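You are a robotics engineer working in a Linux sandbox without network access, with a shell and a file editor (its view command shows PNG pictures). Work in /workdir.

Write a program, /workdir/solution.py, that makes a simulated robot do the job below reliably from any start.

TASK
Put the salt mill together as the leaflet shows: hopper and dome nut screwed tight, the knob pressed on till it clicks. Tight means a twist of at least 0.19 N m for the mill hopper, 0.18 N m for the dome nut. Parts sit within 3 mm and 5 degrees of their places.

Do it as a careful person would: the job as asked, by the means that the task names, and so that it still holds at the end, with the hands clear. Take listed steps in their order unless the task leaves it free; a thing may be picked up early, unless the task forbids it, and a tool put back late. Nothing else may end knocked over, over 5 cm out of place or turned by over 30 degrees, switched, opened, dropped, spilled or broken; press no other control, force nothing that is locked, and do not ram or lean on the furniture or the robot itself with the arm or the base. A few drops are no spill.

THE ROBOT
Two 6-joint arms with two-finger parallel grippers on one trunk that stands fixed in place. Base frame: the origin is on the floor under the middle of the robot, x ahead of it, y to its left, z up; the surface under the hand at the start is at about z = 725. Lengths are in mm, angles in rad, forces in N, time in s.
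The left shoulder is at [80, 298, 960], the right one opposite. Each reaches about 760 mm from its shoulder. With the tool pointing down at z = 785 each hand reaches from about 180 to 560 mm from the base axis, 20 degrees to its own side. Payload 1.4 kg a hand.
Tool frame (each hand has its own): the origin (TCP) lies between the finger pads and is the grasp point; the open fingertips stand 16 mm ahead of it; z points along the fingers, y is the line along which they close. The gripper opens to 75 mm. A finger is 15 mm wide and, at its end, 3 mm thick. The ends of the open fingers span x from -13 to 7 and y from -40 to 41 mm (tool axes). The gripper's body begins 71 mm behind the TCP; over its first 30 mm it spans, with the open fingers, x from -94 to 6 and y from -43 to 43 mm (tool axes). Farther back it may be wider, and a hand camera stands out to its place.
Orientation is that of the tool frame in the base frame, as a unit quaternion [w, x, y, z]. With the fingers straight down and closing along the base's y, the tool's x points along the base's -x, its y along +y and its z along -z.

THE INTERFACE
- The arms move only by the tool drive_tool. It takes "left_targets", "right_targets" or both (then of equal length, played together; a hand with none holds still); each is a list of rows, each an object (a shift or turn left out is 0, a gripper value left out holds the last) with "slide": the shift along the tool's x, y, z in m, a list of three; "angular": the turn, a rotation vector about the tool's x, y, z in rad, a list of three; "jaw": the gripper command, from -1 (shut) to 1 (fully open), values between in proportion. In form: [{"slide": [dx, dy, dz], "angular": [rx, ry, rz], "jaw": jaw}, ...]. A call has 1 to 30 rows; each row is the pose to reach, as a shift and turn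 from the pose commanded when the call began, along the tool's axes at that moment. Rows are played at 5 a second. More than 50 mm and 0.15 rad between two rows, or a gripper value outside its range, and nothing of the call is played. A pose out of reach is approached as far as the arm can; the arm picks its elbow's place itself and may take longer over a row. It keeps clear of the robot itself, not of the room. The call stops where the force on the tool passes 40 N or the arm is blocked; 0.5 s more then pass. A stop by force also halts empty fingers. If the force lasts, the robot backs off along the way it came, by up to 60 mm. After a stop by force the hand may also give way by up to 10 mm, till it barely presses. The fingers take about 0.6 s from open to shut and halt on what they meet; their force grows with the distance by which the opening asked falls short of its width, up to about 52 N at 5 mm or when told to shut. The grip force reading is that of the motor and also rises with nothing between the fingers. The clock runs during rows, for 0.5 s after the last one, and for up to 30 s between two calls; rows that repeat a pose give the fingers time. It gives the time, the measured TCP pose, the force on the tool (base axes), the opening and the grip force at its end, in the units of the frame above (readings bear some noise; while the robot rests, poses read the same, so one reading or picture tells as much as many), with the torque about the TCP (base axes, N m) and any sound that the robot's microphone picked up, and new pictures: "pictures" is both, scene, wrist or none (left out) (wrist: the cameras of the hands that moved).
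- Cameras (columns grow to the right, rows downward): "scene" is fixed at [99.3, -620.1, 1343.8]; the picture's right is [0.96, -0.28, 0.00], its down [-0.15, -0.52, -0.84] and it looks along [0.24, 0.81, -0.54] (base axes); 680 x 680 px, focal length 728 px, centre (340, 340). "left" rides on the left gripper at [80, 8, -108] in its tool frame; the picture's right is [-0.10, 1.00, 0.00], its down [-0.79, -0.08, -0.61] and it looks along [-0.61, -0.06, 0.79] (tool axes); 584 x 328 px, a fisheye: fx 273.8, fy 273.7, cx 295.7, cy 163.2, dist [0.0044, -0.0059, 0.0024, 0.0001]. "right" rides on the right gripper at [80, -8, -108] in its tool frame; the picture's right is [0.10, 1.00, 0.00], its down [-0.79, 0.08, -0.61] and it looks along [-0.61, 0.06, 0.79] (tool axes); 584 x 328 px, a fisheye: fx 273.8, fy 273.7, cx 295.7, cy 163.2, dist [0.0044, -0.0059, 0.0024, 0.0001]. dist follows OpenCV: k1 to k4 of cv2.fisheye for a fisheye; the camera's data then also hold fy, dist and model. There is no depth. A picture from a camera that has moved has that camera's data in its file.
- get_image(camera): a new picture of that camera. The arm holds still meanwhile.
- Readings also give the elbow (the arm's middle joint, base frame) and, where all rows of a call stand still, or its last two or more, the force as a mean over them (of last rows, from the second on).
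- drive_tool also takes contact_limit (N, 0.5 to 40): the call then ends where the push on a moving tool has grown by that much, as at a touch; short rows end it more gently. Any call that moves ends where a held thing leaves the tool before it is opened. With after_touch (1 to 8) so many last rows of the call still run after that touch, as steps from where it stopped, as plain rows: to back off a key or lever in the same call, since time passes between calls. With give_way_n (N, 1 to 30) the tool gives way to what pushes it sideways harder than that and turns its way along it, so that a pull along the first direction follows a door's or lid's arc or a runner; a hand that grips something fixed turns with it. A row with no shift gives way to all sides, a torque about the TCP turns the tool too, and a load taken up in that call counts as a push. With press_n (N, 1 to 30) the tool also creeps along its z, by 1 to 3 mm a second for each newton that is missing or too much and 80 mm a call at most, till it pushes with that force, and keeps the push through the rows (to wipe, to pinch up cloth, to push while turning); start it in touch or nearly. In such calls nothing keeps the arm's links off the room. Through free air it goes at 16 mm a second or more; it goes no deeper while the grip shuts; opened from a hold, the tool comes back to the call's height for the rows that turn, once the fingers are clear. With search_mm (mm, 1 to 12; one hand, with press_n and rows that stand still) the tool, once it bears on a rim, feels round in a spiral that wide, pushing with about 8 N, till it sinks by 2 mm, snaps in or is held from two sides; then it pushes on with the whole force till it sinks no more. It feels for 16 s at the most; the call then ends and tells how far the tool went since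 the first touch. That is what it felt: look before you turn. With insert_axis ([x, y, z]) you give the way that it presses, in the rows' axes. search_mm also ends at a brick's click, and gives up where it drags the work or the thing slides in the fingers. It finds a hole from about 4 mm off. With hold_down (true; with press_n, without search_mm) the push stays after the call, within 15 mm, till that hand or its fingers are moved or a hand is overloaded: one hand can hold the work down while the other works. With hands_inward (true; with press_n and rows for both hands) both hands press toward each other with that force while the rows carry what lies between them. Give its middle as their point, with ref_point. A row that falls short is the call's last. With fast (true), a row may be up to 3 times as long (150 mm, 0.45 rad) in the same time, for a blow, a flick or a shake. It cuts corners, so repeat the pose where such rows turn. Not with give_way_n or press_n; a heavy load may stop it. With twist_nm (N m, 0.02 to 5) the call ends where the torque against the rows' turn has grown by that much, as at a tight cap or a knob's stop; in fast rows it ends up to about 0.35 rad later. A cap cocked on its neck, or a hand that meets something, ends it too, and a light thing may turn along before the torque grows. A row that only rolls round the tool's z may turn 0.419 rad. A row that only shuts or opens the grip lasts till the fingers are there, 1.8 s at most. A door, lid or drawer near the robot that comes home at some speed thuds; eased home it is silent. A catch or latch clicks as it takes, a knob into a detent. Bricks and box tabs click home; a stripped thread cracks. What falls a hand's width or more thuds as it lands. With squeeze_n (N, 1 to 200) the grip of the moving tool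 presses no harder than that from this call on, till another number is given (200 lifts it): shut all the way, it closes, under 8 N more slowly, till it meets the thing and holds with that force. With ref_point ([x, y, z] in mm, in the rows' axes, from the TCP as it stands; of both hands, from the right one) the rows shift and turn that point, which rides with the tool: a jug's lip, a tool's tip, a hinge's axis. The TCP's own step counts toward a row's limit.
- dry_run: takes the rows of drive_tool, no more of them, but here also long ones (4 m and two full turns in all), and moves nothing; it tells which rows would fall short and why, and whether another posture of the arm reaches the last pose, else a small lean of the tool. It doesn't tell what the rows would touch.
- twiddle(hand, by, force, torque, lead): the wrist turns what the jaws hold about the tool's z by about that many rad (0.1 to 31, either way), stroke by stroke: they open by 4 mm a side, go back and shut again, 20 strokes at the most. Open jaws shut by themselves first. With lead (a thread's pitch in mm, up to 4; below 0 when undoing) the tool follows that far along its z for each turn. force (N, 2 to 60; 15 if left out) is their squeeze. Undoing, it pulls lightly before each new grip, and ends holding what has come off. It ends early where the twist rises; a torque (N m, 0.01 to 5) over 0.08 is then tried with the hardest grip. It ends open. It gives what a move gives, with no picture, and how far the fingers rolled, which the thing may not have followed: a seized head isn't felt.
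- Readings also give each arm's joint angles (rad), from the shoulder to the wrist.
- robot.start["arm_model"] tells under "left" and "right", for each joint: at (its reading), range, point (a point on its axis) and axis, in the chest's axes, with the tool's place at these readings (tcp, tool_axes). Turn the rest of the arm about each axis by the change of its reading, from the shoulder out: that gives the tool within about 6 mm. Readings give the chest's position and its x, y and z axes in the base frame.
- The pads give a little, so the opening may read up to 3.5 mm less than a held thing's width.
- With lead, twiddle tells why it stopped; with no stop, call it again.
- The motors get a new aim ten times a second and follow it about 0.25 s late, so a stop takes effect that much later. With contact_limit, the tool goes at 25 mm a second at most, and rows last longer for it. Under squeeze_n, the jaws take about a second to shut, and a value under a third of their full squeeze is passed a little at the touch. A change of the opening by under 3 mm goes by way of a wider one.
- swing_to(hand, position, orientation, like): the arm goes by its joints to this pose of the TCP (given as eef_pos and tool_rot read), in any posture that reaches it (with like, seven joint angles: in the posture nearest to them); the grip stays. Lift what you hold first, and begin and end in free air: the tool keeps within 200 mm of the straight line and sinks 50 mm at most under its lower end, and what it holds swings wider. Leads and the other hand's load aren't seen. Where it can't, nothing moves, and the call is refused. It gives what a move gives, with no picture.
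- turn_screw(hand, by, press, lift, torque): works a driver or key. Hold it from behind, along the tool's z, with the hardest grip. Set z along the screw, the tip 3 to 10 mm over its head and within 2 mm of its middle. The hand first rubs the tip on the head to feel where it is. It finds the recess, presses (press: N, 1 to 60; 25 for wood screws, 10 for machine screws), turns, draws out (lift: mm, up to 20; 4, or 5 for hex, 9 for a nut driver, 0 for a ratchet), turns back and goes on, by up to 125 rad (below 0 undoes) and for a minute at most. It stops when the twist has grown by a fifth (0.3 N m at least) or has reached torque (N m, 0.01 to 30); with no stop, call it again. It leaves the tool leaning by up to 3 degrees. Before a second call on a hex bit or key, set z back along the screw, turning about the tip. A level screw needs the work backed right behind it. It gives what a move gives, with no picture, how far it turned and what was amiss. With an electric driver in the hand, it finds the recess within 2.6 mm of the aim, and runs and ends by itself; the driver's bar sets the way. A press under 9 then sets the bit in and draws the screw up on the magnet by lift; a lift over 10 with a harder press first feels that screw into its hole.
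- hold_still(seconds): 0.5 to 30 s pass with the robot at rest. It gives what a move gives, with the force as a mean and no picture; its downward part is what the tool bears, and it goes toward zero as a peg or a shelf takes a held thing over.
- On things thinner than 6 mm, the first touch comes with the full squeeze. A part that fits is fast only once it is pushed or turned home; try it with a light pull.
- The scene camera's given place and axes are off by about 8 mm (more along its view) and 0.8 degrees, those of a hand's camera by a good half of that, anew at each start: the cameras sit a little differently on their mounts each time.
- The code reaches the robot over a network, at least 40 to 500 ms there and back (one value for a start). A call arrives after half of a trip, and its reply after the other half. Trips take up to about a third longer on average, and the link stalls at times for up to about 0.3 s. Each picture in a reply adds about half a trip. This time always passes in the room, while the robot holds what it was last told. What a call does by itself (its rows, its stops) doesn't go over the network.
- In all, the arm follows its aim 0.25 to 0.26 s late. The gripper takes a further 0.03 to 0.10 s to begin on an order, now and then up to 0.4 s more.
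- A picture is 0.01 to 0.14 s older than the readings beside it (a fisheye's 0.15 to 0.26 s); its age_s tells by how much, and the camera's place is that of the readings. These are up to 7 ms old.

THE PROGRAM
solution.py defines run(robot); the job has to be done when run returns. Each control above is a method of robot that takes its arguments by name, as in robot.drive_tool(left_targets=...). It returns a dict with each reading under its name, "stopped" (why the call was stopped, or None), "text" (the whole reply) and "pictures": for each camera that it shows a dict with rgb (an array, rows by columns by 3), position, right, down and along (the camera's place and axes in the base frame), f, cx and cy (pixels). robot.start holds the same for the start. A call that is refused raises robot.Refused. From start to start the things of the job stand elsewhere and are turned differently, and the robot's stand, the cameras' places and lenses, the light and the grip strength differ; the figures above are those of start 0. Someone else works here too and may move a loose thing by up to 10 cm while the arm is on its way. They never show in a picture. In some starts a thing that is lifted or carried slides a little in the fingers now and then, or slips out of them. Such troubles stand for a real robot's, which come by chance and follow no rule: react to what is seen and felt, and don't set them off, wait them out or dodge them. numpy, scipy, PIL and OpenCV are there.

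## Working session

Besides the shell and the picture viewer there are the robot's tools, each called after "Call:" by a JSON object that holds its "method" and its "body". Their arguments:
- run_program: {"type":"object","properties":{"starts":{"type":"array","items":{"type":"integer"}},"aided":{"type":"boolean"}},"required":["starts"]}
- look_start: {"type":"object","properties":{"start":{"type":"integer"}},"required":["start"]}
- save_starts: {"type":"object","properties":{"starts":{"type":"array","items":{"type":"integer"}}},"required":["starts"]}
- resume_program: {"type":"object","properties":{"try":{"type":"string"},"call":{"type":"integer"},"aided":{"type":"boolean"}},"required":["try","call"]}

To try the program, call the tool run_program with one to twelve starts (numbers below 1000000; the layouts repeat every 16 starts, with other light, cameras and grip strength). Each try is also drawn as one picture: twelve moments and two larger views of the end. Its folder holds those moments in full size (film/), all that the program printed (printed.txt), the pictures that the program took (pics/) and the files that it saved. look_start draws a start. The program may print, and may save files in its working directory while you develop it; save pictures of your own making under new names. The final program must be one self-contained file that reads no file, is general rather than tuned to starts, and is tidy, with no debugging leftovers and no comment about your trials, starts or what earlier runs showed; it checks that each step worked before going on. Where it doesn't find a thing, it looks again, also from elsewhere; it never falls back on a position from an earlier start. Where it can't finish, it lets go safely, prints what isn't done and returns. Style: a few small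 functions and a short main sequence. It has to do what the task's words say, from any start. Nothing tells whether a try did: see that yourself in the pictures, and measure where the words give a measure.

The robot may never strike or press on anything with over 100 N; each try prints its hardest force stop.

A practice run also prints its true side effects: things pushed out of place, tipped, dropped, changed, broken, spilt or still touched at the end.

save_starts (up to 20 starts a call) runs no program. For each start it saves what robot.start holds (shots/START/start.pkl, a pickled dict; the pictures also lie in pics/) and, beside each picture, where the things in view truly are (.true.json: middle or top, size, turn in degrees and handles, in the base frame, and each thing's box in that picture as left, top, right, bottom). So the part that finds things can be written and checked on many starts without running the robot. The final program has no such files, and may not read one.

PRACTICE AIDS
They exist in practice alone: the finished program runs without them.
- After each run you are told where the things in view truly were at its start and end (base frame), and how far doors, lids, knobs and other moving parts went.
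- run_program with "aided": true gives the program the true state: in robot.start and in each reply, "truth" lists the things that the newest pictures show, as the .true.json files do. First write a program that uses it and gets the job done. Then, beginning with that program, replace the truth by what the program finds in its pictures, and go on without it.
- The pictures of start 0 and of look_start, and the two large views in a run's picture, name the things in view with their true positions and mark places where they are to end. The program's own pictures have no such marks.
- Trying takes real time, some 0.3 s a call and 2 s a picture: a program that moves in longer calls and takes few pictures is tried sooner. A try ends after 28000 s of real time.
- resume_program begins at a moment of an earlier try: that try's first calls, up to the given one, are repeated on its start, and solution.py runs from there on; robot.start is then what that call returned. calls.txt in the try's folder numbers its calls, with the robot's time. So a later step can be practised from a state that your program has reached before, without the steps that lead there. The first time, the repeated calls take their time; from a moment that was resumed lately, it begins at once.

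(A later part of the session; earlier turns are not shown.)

```bash
cd /workdir; cat src/b_camera.py src/c_shapes.py
```

```text
# ---------------------------------------------------------------- hand cameras and calibration by sight

# An arm's errors: joint offsets (rad), sag (rad per N m), camera shift (mm) and camera turn (rad).
USUAL_ERRORS = np.r_[np.zeros(7), 0.0008, 0.001, 0.008, 0.01, np.zeros(7)]
ERROR_SPREAD = np.r_[0.03, 0.01, 0.01, 0.04, 0.04, 0.06, 1e-6, 0.0005, 0.001, 0.004, 0.005, 1e-6, 6, 4, 6, [0.006] * 3]
PLAY = np.array([0.0025, 0.002, 0.002, 0.0025, 0.003, 0.003])
SIFT = cv2.SIFT_create(contrastThreshold=0.012, enable_precise_upscale=True)


def camera_mount(side):
    along = unit(np.array([-0.6083, 0.0608 * SIGN[side], 0.7914]))
    right = unit(np.cross(along, -UP)) * -1
    return frame((79.6, -7.96 * SIGN[side], -107.6), np.array([right, np.cross(along, right), along]).T)


def true_joints(side, q, errors):
    return q + errors[:6] + errors[6:12] * gravity_torque(side, chain(side, q))


def finger_corners(opening, sign):
    tip = [(x, sign * (opening / 2 + y), 16) for x in (-6, 6) for y in (0, 3)]
    root = [(x, sign * (opening / 2 + y), -62) for x in (-90, 6) for y in (0, 24)]
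    return np.array(tip + root, float)


class View:
    """A picture of a hand camera, with the pose from which it was taken."""

    def __init__(self, side, picture, opening, lag, stand):
        self.side, self.rgb, self.opening, self.stand = side, picture["rgb"], opening, stand
        self.focal = np.array([picture["f"], picture["fy"]])
        self.centre = np.array([picture["cx"], picture["cy"]])
        self.bend = np.r_[np.array(picture["dist"])[::-1], 1.0]
        axes = Rotation.from_matrix(np.array([picture["right"], picture["down"], picture["along"]]).T).as_matrix()
        self.q = joints_for(side, frame(picture["position"], axes) @ inverse(camera_mount(side))) + lag
        self.load = gravity_torque(side, chain(side, self.q))
        self.play = np.zeros(6)
        self.place(USUAL_ERRORS)
        self.tones = cv2.GaussianBlur(np.sqrt(self.rgb.astype(np.float32) + 10), (0, 0), 0.6)
        self.free = self.free_of_hand()
        keys, words = SIFT.detectAndCompute(cv2.cvtColor(self.rgb, cv2.COLOR_RGB2GRAY), self.free)
        self.spots = np.array([key.pt for key in keys]).reshape(-1, 2)
        self.words = np.sqrt(words / words.sum(1, keepdims=True)) if keys else np.zeros((0, 128), np.float32)

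    def place(self, errors):
        """Sets the pose of hand and camera; returns its derivative by the arm's errors."""
        frames = self.stand @ chain(self.side, self.q + errors[:6] + errors[6:12] * self.load + self.play)
        self.hand, mount = frames[6], camera_mount(self.side)
        self.pose = self.hand @ frame(mount[:3, 3] + errors[12:15], rot(errors[15:]) @ mount[:3, :3])
        joints = jacobian(self.side, frames, self.pose[:3, 3])
        return np.hstack([joints, joints * self.load, np.kron(np.eye(2), self.hand[:3, :3])])

    def pixels(self, points):
        local = (points - self.pose[:3, 3]) @ self.pose[:3, :3]
        off = np.maximum(np.hypot(local[..., 0], local[..., 1]), 1e-9)
        angle = np.arctan2(off, local[..., 2])
        return local[..., :2] * (angle * np.polyval(self.bend, angle ** 2) / off)[..., None] * self.focal + self.centre

    def slopes(self, points):
        """Derivative of the pixels by the points."""
        return np.stack([self.pixels(points + 0.01 * step) - self.pixels(points) for step in np.eye(3)], -1) * 100

    def rays(self, pixels):
        flat = (pixels - self.centre) / self.focal
        angle = bent = np.linalg.norm(flat, axis=-1, keepdims=True)
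        for _ in range(3):
            angle = bent / np.polyval(self.bend, angle ** 2)
        return np.concatenate([unit(flat) * np.sin(angle), np.cos(angle)], -1) @ self.pose[:3, :3].T

    def shows(self, pixels):
        size = np.array(self.rgb.shape[1::-1])
        return (np.abs(pixels - size / 2) < size / 2 - 8).all(-1) & (np.linalg.norm(pixels - self.centre, axis=-1) < 275)

    def colour(self, points):
        """Median log of red and of blue over green at the points that are in view."""
        pixels = self.pixels(points)
        tones = self.tones[tuple(pixels[self.shows(pixels)].astype(int).T[::-1])]
        return np.median(2 * np.log(tones[:, ::2] / tones[:, 1:2]), 0) if len(tones) else np.zeros(2)

    def sees(self, points):
        """Which points are in the picture and clear of the hand."""
        pixels = self.pixels(points)
        seen = self.shows(pixels)
        seen[seen] = self.free[tuple(pixels[seen].astype(int).T[::-1])]
        return seen

    def cover(self, points, margin=0):
        """Mask of the convex hull of points."""
        mask = np.zeros(self.rgb.shape[:2], np.uint8)
        cv2.fillConvexPoly(mask, cv2.convexHull(np.round(self.pixels(points)).astype(np.int32)), 1)
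        return cv2.dilate(mask, np.ones((2 * margin + 1,) * 2, np.uint8))

    def free_of_hand(self, margin=12):
        rows, columns = np.indices(self.rgb.shape[:2])
        free = (np.hypot(columns - self.centre[0], rows - self.centre[1]) < 285).astype(np.uint8)
        body = [(x, y, -60) for x in (-90, 6) for y in np.linspace(-50, 50, 5)] + [(10, y, -100) for y in (-50, 50)]
        for corners in (finger_corners(self.opening, 1), finger_corners(self.opening, -1), body):
            free &= 1 - self.cover(apply(self.hand, corners), margin)
        return free


def alike(words, others, allowed=None):
    """Index pairs of features that clearly match each other."""
    distance = np.sqrt(np.maximum(2 - 2 * words @ others.T, 0))
    if min(distance.shape) < 2:
        return np.zeros(0, int), np.zeros(0, int)
    if allowed is not None:
        distance[~allowed] = 0.7
    best, (first, second) = distance.argmin(1), np.partition(distance, 1, 1)[:, :2].T
    good = np.nonzero((first < 0.75 * second) & (distance.argmin(0)[best] == np.arange(len(best))))[0]
    return good, best[good]


def tracks_in(views):
    """Features seen in three views or more, as rows of (track, view, feature)."""
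    starts = np.cumsum([0] + [len(view.spots) for view in views])
    links = []
    for i, j in combinations(range(len(views)), 2):
        a, b = alike(views[i].words, views[j].words)
        if len(a) >= 16:
            rays = [view.rays(view.spots[k]) @ view.pose[:3, :3] for view, k in ((views[i], a), (views[j], b))]
            _, fits = cv2.findEssentialMat(*[r[:, :2] / r[:, 2:] for r in rays], np.eye(3), cv2.RANSAC, 0.99, 0.004)
            if fits is not None and fits.sum() >= 14:
                links.append(np.c_[starts[i] + a, starts[j] + b][fits.ravel() > 0])
    links = np.vstack(links)
    _, track = connected_components(coo_matrix((np.ones(len(links)), links.T), (starts[-1],) * 2), directed=False)
    owner = np.searchsorted(starts, np.arange(starts[-1]), "right") - 1
    size = np.bincount(track)
    good = (size >= 3) & (np.bincount(np.unique(np.c_[track, owner], axis=0)[:, 0]) == size)
    keep = np.nonzero(good[track])[0]
    return np.unique(track[keep], return_inverse=True)[1], owner[keep], keep - starts[owner[keep]]


def sightings(view, points, spots, scale):
    """Robustly weighted pixel errors, with their derivatives by the points and by the camera's pose."""
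    miss = view.pixels(points) - spots
    weight = 2.5 / (1 + (miss ** 2).sum(1) / scale ** 2) ** (0.5 if scale > 1 else 1)
    by_point = view.slopes(points) * weight[:, None, None]
    by_pose = np.concatenate([-by_point, by_point @ skew(points - view.pose[:3, 3])], 2)
    return miss * weight[:, None], by_point, by_pose


class Sight:
    """Landmarks of the room, and the errors of both arms as their cameras reveal them."""

    def __init__(self, views):
        self.errors = {side: USUAL_ERRORS for side in SIGN}
        track, owner, feature = tracks_in(views)
        seen = [(track[owner == k], view.spots[feature[owner == k]]) for k, view in enumerate(views)]
        lines, ends = np.zeros((track.max() + 1, 3, 3)) + 1e-3 * np.eye(3), np.zeros((track.max() + 1, 3, 1))
        for view, (index, spots) in zip(views, seen):
            rays = view.rays(spots)
            across = np.eye(3) - rays[:, :, None] * rays[:, None, :]
            lines[index] += across
            ends[index] += across @ view.pose[:3, 3:]
        self.points = np.linalg.solve(lines, ends + 1e-3 * np.array([[500], [0], [TABLE]]))[..., 0]
        for step in range(22):
            spread = self.adjust(views, seen, max(0.8, 25 * 0.78 ** step))
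        self.spread = {side: spread[18 * k:18 * k + 18, 18 * k:18 * k + 18] for k, side in enumerate(SIGN)}
        self.remember(views, seen, [view.words[feature[owner == k]] for k, view in enumerate(views)])

    def adjust(self, views, seen, scale):
        """One step of bundle adjustment."""
        count, size = len(views), 36 + 6 * len(views)
        poses, pull = np.zeros((6 * count, 6 * count)), np.zeros(6 * count)
        points, drag = np.zeros((len(self.points), 3, 3)) + 1e-5 * np.eye(3), np.zeros((len(self.points), 3))
        mixed, by_error = np.zeros((len(self.points), 3, 6 * count)), np.zeros((6 * count, size))
        for k, (view, (index, spots)) in enumerate(zip(views, seen)):
            own, arm = slice(6 * k, 6 * k + 6), 18 * list(SIGN).index(view.side)
            by_error[own, arm:arm + 18] = view.place(self.errors[view.side])
            by_error[own, 36 + 6 * k:42 + 6 * k] = by_error[own, arm:arm + 6]
            miss, by_point, by_pose = sightings(view, self.points[index], spots, scale)
            poses[own, own] = np.einsum("nij,nik->jk", by_pose, by_pose)
            pull[own] = np.einsum("nij,ni->j", by_pose, miss)
            points[index] += by_point.transpose(0, 2, 1) @ by_point
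            drag[index] += np.einsum("nij,ni->nj", by_point, miss)
            mixed[index, :, own] = by_point.transpose(0, 2, 1) @ by_pose
        solved = np.linalg.solve(points, np.concatenate([mixed, drag[..., None]], 2))
        reduced = np.c_[poses, pull] - mixed.reshape(-1, 6 * count).T @ solved.reshape(-1, 6 * count + 1)
        prior = np.r_[ERROR_SPREAD, ERROR_SPREAD, np.tile(PLAY, count)] ** -2
        state = np.concatenate(list(self.errors.values()) + [view.play for view in views])
        spread = np.linalg.inv(by_error.T @ reduced[:, :-1] @ by_error + np.diag(prior))
        step = -spread @ (by_error.T @ reduced[:, -1] + prior * (state - np.r_[USUAL_ERRORS, USUAL_ERRORS, np.zeros(6 * count)]))
        self.points -= solved @ np.r_[by_error @ step, 1]
        self.errors = dict(zip(SIGN, (state + step)[:36].reshape(2, 18)))
        for view, play in zip(views, (state + step)[36:].reshape(-1, 6)):
            view.play = play
            view.place(self.errors[view.side])
        return spread

    def remember(self, views, seen, words):
        """Keeps the landmarks that are well placed, each with its looks from all views."""
        kept, firmness = [], np.zeros((len(self.points), 3, 3))
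        for view, (index, spots), word in zip(views, seen, words):
            good = np.linalg.norm(view.pixels(self.points[index]) - spots, axis=1) < 1.0
            slopes = view.slopes(self.points[index[good]])
            firmness[index[good]] += slopes.transpose(0, 2, 1) @ slopes
            kept.append((index[good], word[good]))
        index, word = map(np.concatenate, zip(*kept))
        firm = (np.linalg.eigvalsh(firmness)[:, 0] > 0.01) & (np.bincount(index, minlength=len(firmness)) >= 3)
        self.owner, self.words = index[firm[index]], word[firm[index]]

    def locate(self, view):
        """Finds a new view's true pose from the landmarks, and learns the arm's errors further."""
        errors, prior = self.errors[view.side], np.diag(np.r_[np.zeros(18), PLAY ** -2])
        prior[:18, :18] = np.linalg.inv(self.spread[view.side])
        view.place(errors)
        points = self.points[self.owner]
        distance = np.sqrt(np.maximum(2 - 2 * view.words @ self.words.T, 0))
        distance[cdist(view.spots, view.pixels(points)) > 14] = 1
        good = np.nonzero(distance.min(1) < 0.5)[0]
        points, spots, change = points[distance[good].argmin(1)], view.spots[good], np.zeros(24)
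        for scale in (8, 5, 3, 2, 1.2, 0.9, 0.9, 0.9):
            by_error = view.place(errors + change[:18])
            miss, _, by_pose = sightings(view, points, spots, scale)
            slopes = 0.5 * by_pose.reshape(-1, 6) @ np.c_[by_error, by_error[:, :6]]
            spread = np.linalg.inv(slopes.T @ slopes + prior)
            change -= spread @ (slopes.T @ miss.ravel() * 0.5 + prior @ change)
            view.play = change[18:]
        self.errors[view.side] = errors + change[:18]
        self.spread[view.side] = spread[:18, :18]
        view.place(self.errors[view.side])
        view.support = int((np.linalg.norm(view.pixels(points) - spots, axis=1) < 1.2).sum())
        return view


# ---------------------------------------------------------------- shapes

def pairs(curve):
    return np.stack([curve[:-1], curve[1:]], 1)


class Lathe:
    """A solid of revolution; its profile runs from the foot outward and up, as (radius, height)."""

    def __init__(self, profile, pose=np.eye(4), sharp=0.6):
        self.profile, self.pose, self.sharp = np.array(profile, float), pose, sharp
        (_, low), (radius, high) = self.profile.min(0), self.profile.max(0)
        self.corners = apply(pose, list(product((-radius, radius), (-radius, radius), (low, high))))
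        self.corner = np.array([0, low - 40])
        width, height = ((self.profile.max(0) + 40 - self.corner) * 4).astype(int)
        inside = np.zeros((height, width), np.uint8)
        cv2.fillPoly(inside, [np.round((self.profile - self.corner) * 4).astype(np.int32)], 1)
        self.field = (cv2.distanceTransform(1 - inside, cv2.DIST_L2, 5) - cv2.distanceTransform(inside, cv2.DIST_L2, 5)).T / 4

    def distance(self, points):
        local = apply(inverse(self.pose), points)
        cell = (np.stack([np.hypot(local[..., 0], local[..., 1]), local[..., 2]], -1) - self.corner) * 4 + 0.5
        near = np.clip(cell, 0, np.array(self.field.shape) - 1)
        return self.field[near[..., 0].astype(int), near[..., 1].astype(int)] + np.abs(cell - near).max(-1) / 4

    def edges(self, eye, step):
        """Short lines, as pairs of points, that show as edges from the eye: sharp rims and the outline."""
        eye, lines = apply(inverse(self.pose), eye), [np.zeros((0, 2, 3))]
        spokes = lambda angle, at: np.stack(np.broadcast_arrays(at[0] * np.cos(angle), at[0] * np.sin(angle), at[1]), -1)
        grazing = lambda at, way: at[0] * way[1] + (eye[2] - at[1]) * way[0]
        bearing, away = np.arctan2(eye[1], eye[0]), np.hypot(*eye[:2]) + 1e-6
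        ends = np.roll(self.profile, -1, 0)
        ways = unit(ends - self.profile)
        for start, end, way, before in zip(self.profile, ends, ways, np.roll(ways, 1, 0)):
            if start[0] > 0:
                angles = np.linspace(0, 2 * np.pi, int(6.3 * start[0] / step) + 6)
                facing = [away * np.cos(angles[1:] - angles[1] / 2) * w[1] > grazing(start, w) for w in (way, before)]
                lines.append(pairs(spokes(bearing + angles, start))[(facing[0] != facing[1]) | (way @ before < self.sharp)])
            if way[1] > 0.1:
                at = np.linspace(start, end, int(np.linalg.norm(end - start) / step) + 2).T
                side = grazing(at, way) / (away * way[1])
                if np.abs(side).max() < 1:
                    lines += [pairs(spokes(bearing + sign * np.arccos(side), at)) for sign in (-1, 1)]
        return apply(self.pose, np.vstack(lines))


class Hull:
    """A convex solid given by its corners."""

    def __init__(self, corners):
        self.corners = np.array(corners, float)
        hull = ConvexHull(self.corners)
        self.planes = np.unique(hull.equations.round(6), axis=0)
        self.lines = {tuple(sorted(np.delete(corner, k))) for face, corner in enumerate(hull.simplices) for k in range(3)
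                      if hull.equations[face, :3] @ hull.equations[hull.neighbors[face, k], :3] < 0.9}

    def distance(self, points):
        return (points @ self.planes[:, :3].T + self.planes[:, 3]).max(-1)

    def edges(self, eye, step):
        ends = [self.corners[list(line)] for line in self.lines]
        return np.vstack([pairs(np.linspace(a, b, int(np.linalg.norm(b - a) / step) + 2)) for a, b in ends])


def box(xs, ys, zs):
    return Hull(list(product(xs, ys, zs)))


def ring(inner, outer, low, high, pose=np.eye(4)):
    return Lathe([(inner, low), (outer, low), (outer, high), (inner, high)], pose)


def bevelled(radius, low, high, bevel):
    return [(radius - bevel, low), (radius, low + bevel), (radius, high - bevel), (radius - bevel, high)]


def dome(radius, low, high):
    return [(radius * np.cos(a), low + (high - low) * np.sin(a)) for a in np.linspace(0, np.pi / 2, 7)[:-1]] + [(0, high)]


class Shape:
    """Several solids. tint is the log of red and of blue over green, compared with the table's."""

    def __init__(self, *solids, tint=None):
        self.solids, self.tint = solids, tint
        corners = np.vstack([solid.corners for solid in solids])
        self.low, self.high = corners.min(0), corners.max(0)
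        self.middle, self.half = (self.low + self.high) / 2, (self.high - self.low) / 2
        scattered = np.random.default_rng(0).uniform(self.low, self.high, (3000, 3))
        self.inside = scattered[self.distance(scattered, 1) < -0.5][:120]

    def distance(self, points, reach):
        nearest = (np.abs(points - self.middle) - self.half).max(-1)
        near = nearest < reach
        if near.any():
            nearest[near] = np.min([solid.distance(points[near]) for solid in self.solids], 0)
        return nearest


def distance_to(things, points, reach=1):
    """Distance of points from the nearest of things (pairs of shape and pose); it is exact within reach."""
    nearest = np.full(np.shape(points)[:-1], 999.0)
    for shape, pose in things:
        nearest = np.minimum(nearest, shape.distance(apply(inverse(pose), points), reach))
    return nearest


# Each part has its origin in the middle of its foot; the base's bay and the drawer's front face -x.
SHAPES = {
    "base": Shape(box((-57.2, 57.2), (-57.2, 57.2), (0, 11.3)), box((-44.6, 44.6), (29.4, 44.6), (11.3, 51)),
                  box((-44.6, 44.6), (-44.6, -29.4), (11.3, 51)), box((35, 44.6), (-29.4, 29.4), (11.3, 51)),
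                  box((-44.6, 44.6), (-44.6, 44.6), (51, 65.5)), box((-49.6, 49.6), (-49.6, 49.6), (65.5, 71.3)),
                  Lathe([(18.2, 71.3), (24, 71.3), (24, 80.4), (22.7, 81.7), (19.5, 81.7), (18.2, 80.4)], sharp=0.8)),
    "hopper": Shape(Lathe([(25.1, 0), *bevelled(28.8, 0, 54.7, 1.2), (25.1, 54.7)]), tint=(0.39, -0.35)),
    "drawer": Shape(box((-39, 39), (23, 28), (0, 36)), box((-39, 39), (-28, -23), (0, 36)), box((34, 39), (-23, 23), (0, 36)),
                    box((-39, 34), (-23, 23), (0, 4)), box((-45, -39), (-35, 35), (0, 42)),
                    Lathe([(0, 0), (2.5, 0), (2.5, 9), (8, 10), (8, 16), (5, 19), (0, 19)], frame((-45, 0, 21), turn(1, -np.pi / 2)))),
    "lid": Shape(Lathe([(6.8, 0), (24.3, 0), (24.3, 5), *bevelled(28.8, 5, 9, 0.6), (13, 9), (13, 22.9), (12.4, 23.5), (6.8, 23.5)]),
                 tint=(-0.26, 0.35)),
    "burr ring": Shape(ring(12.4, 17.7, 0, 19.5), tint=(-0.18, 0.24)),
    "collar": Shape(Lathe([(5, 0), *bevelled(16.7, 0, 9, 0.8), (5, 9)]), tint=(0.66, 0.32)),
    "crank": Shape(ring(4.4, 12.2, 0, 10), box((11, 77.5), (-6, 6), (0, 5)), ring(0, 3.2, 5, 20, frame((70, 0, 0))), tint=(-0.21, 0.39)),
    "spindle rest": Shape(box((-30, 30), (-30, 30), (0, 15.5)), tint=(-0.08, 0.05)),
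    "spindle": Shape(Lathe([(0, 0), (2.5, 0), (2.5, 10), (11.5, 10), (6, 26), (6, 87.5), (4.4, 87.5), (4.4, 108.5), (2.9, 108.8), (2.9, 120.6), (0, 120.6)])),
    "dome nut": Shape(Lathe([(0, 0), (12.3, 0), (13.1, 0.8)] + dome(13.1, 10, 20)), tint=(0.02, -0.45)),
    "knob": Shape(Lathe([(0, 0), (10.6, 0), (13, 9), (14.5, 17)] + dome(14.8, 22, 34)), tint=(-0.07, 0.0)),
}
FINGER = [(x, y, z) for z, xs, ys in ((16, (-3, 7), (0, 2)), (-55, (-70, 7), (0, 26))) for x in xs for y in ys]
FINGERS = {sign: Shape(Hull(np.array(FINGER) * [1, sign, 1])) for sign in (-1, 1)}
PALM = Shape(box((-94, 7), (-70, 70), (-110, -52)), box((-75, -13), (-31, 31), (-195, -110)))


def hand_shapes(pose, opening):
    return [(PALM, pose)] + [(FINGERS[sign], pose @ frame((0, sign * opening / 2, 0))) for sign in (-1, 1)]


# ---------------------------------------------------------------- fitting shapes to pictures

SIGHT_LINE = np.r_[1.2, 2.2, np.arange(3.5, 40, 2.5), np.arange(42, 150, 5)][:, None, None]


def edges_of(shape, pose, eye, step):
    return apply(pose, np.vstack([solid.edges(apply(inverse(pose), eye), step) for solid in shape.solids])).transpose(1, 0, 2)


def outline(things, view, others):
    """Points on the visible edges of things, with their pixels and the edges' normals there."""
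    eye = view.pose[:3, 3]
    starts, ends = np.hstack([edges_of(shape, pose, eye, max(np.linalg.norm(eye - pose[:3, 3]) / 90, shape.half.min() / 7))
                              for shape, pose in things])
    points = (starts + ends) / 2
    pixels, along = view.pixels(points), view.pixels(ends) - view.pixels(starts)
    seen = view.shows(pixels) & (np.linalg.norm(along, axis=1) > 0.8)
    line = points[seen] + SIGHT_LINE * unit(eye - points[seen])
    seen[seen] = ((distance_to(things + others, line) > -0.6).all(0)
                  & (distance_to(hand_shapes(view.hand, view.opening), line[2:]) > 0.7).all(0))
    return points[seen], pixels[seen], unit(along[seen]) @ [[0, 1], [-1, 0]]


def edge_strength(view, pixels, normals, reach):
    """How strongly the picture shows an edge at half-pixel steps along the normals, from 0 to 1."""
    offsets = np.arange(-2 * reach - 1, 2 * reach + 2)[:, None] / 2
    lines = [pixels[:, None] + offsets * normals[:, None] + side * normals[:, None, ::-1] * [1, -1] for side in (-1.2, 0, 1.2)]
    colours = sum(cv2.remap(view.tones, line.astype(np.float32), None, cv2.INTER_CUBIC) for line in lines) / 3
    change = np.linalg.norm(colours[:, 2:] - colours[:, :-2], axis=2)
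    return change / (change + 0.5)


def fit(things, views, spread, others, pivot, axes=np.eye(3)):
    """Fits things as one body to the edges in views. spread is the uncertainty: 3 shifts along axes, 3 turns about pivot.

    The things may look a little wider than they are, and the later views may see them higher than the first.
    Returns the body's motion, and the share of the expected edges that were found, less what chance would give.
    """
    spread = np.r_[np.maximum(spread, 1e-5), 1.2, 0.25 / max(12, *(shape.half[:2].min() for shape, _ in things))]
    motion, change, step, chance = np.eye(4), np.zeros(8), np.zeros(8), np.random.default_rng(0)
    for reach, scales in ((16, (1, 1, 0.5, 0.25, 0.1)), (8, (0.2, 0.1)), (4, ())):
        slopes, strengths = [], []
        for view in views:
            lift = UP * (view is not views[0])
            points, pixels, normals = outline([(shape, moved(motion @ pose, change[6] * lift)) for shape, pose in things], view, others)
            if len(points):
                across, spokes = np.einsum("ni,nij->nj", normals, view.slopes(points)), points - pivot - axes @ change[:3]
                slopes.append(np.c_[across @ axes, np.cross(spokes, across) @ axes, across @ lift, (spokes * across)[:, :2].sum(1)])
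                strengths.append(edge_strength(view, pixels, normals, reach))
        if sum(map(len, slopes)) < 12:
            return np.eye(4), 0.0
        slopes, strengths = np.vstack(slopes), np.vstack(strengths)
        for scale in scales:
            tries = step + np.r_[np.zeros((1, 8)), chance.normal(size=(1200, 8))] * spread * scale
            cells = np.clip(np.round(2 * (tries @ slopes.T + reach)), 0, 4 * reach).astype(int)
            scores = strengths[np.arange(len(slopes)), cells].mean(1) - 0.004 * (((change + tries) / spread) ** 2).sum(1)
            step = tries[scores.argmax()]
        step, share = snap(slopes, strengths, step, change, spread)
        change[:7], step[:7] = change[:7] + step[:7], 0
        motion = frame(pivot + axes @ change[:3], rot(axes @ change[3:6])) @ frame(-pivot)
    return motion, share


def snap(slopes, strengths, step, change, spread):
    """Refines a step of the pose so that each point falls on the nearest edge."""
    before, middle, after = strengths[:, :-2], strengths[:, 1:-1], strengths[:, 2:]
    peaks = np.where((middle > before) & (middle >= after), middle, 0)
    places = np.arange(middle.shape[1]) - middle.shape[1] // 2 + (after - before) / np.maximum(4 * middle - 2 * before - 2 * after, 1e-6)
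    rows = np.arange(len(slopes))
    for width in (1.4, 1.0, 0.8, 0.7, 0.7):
        misses = places / 2 - (slopes @ step)[:, None]
        pulls = peaks ** 2 * np.exp(-0.5 * (misses / width) ** 2)
        miss, weight = misses[rows, pulls.argmax(1)], pulls.max(1) * 4
        step = step + np.linalg.solve(slopes.T @ (slopes * weight[:, None]) + np.diag(spread ** -2),
                                      slopes.T @ (weight * miss) - (change + step) / spread ** 2)
    clear = peaks > 0.3
    return step, (clear & (np.abs(misses) < 0.8)).any(1).mean() - 1.6 * (clear & (np.abs(misses) > 0.8)).mean()
```

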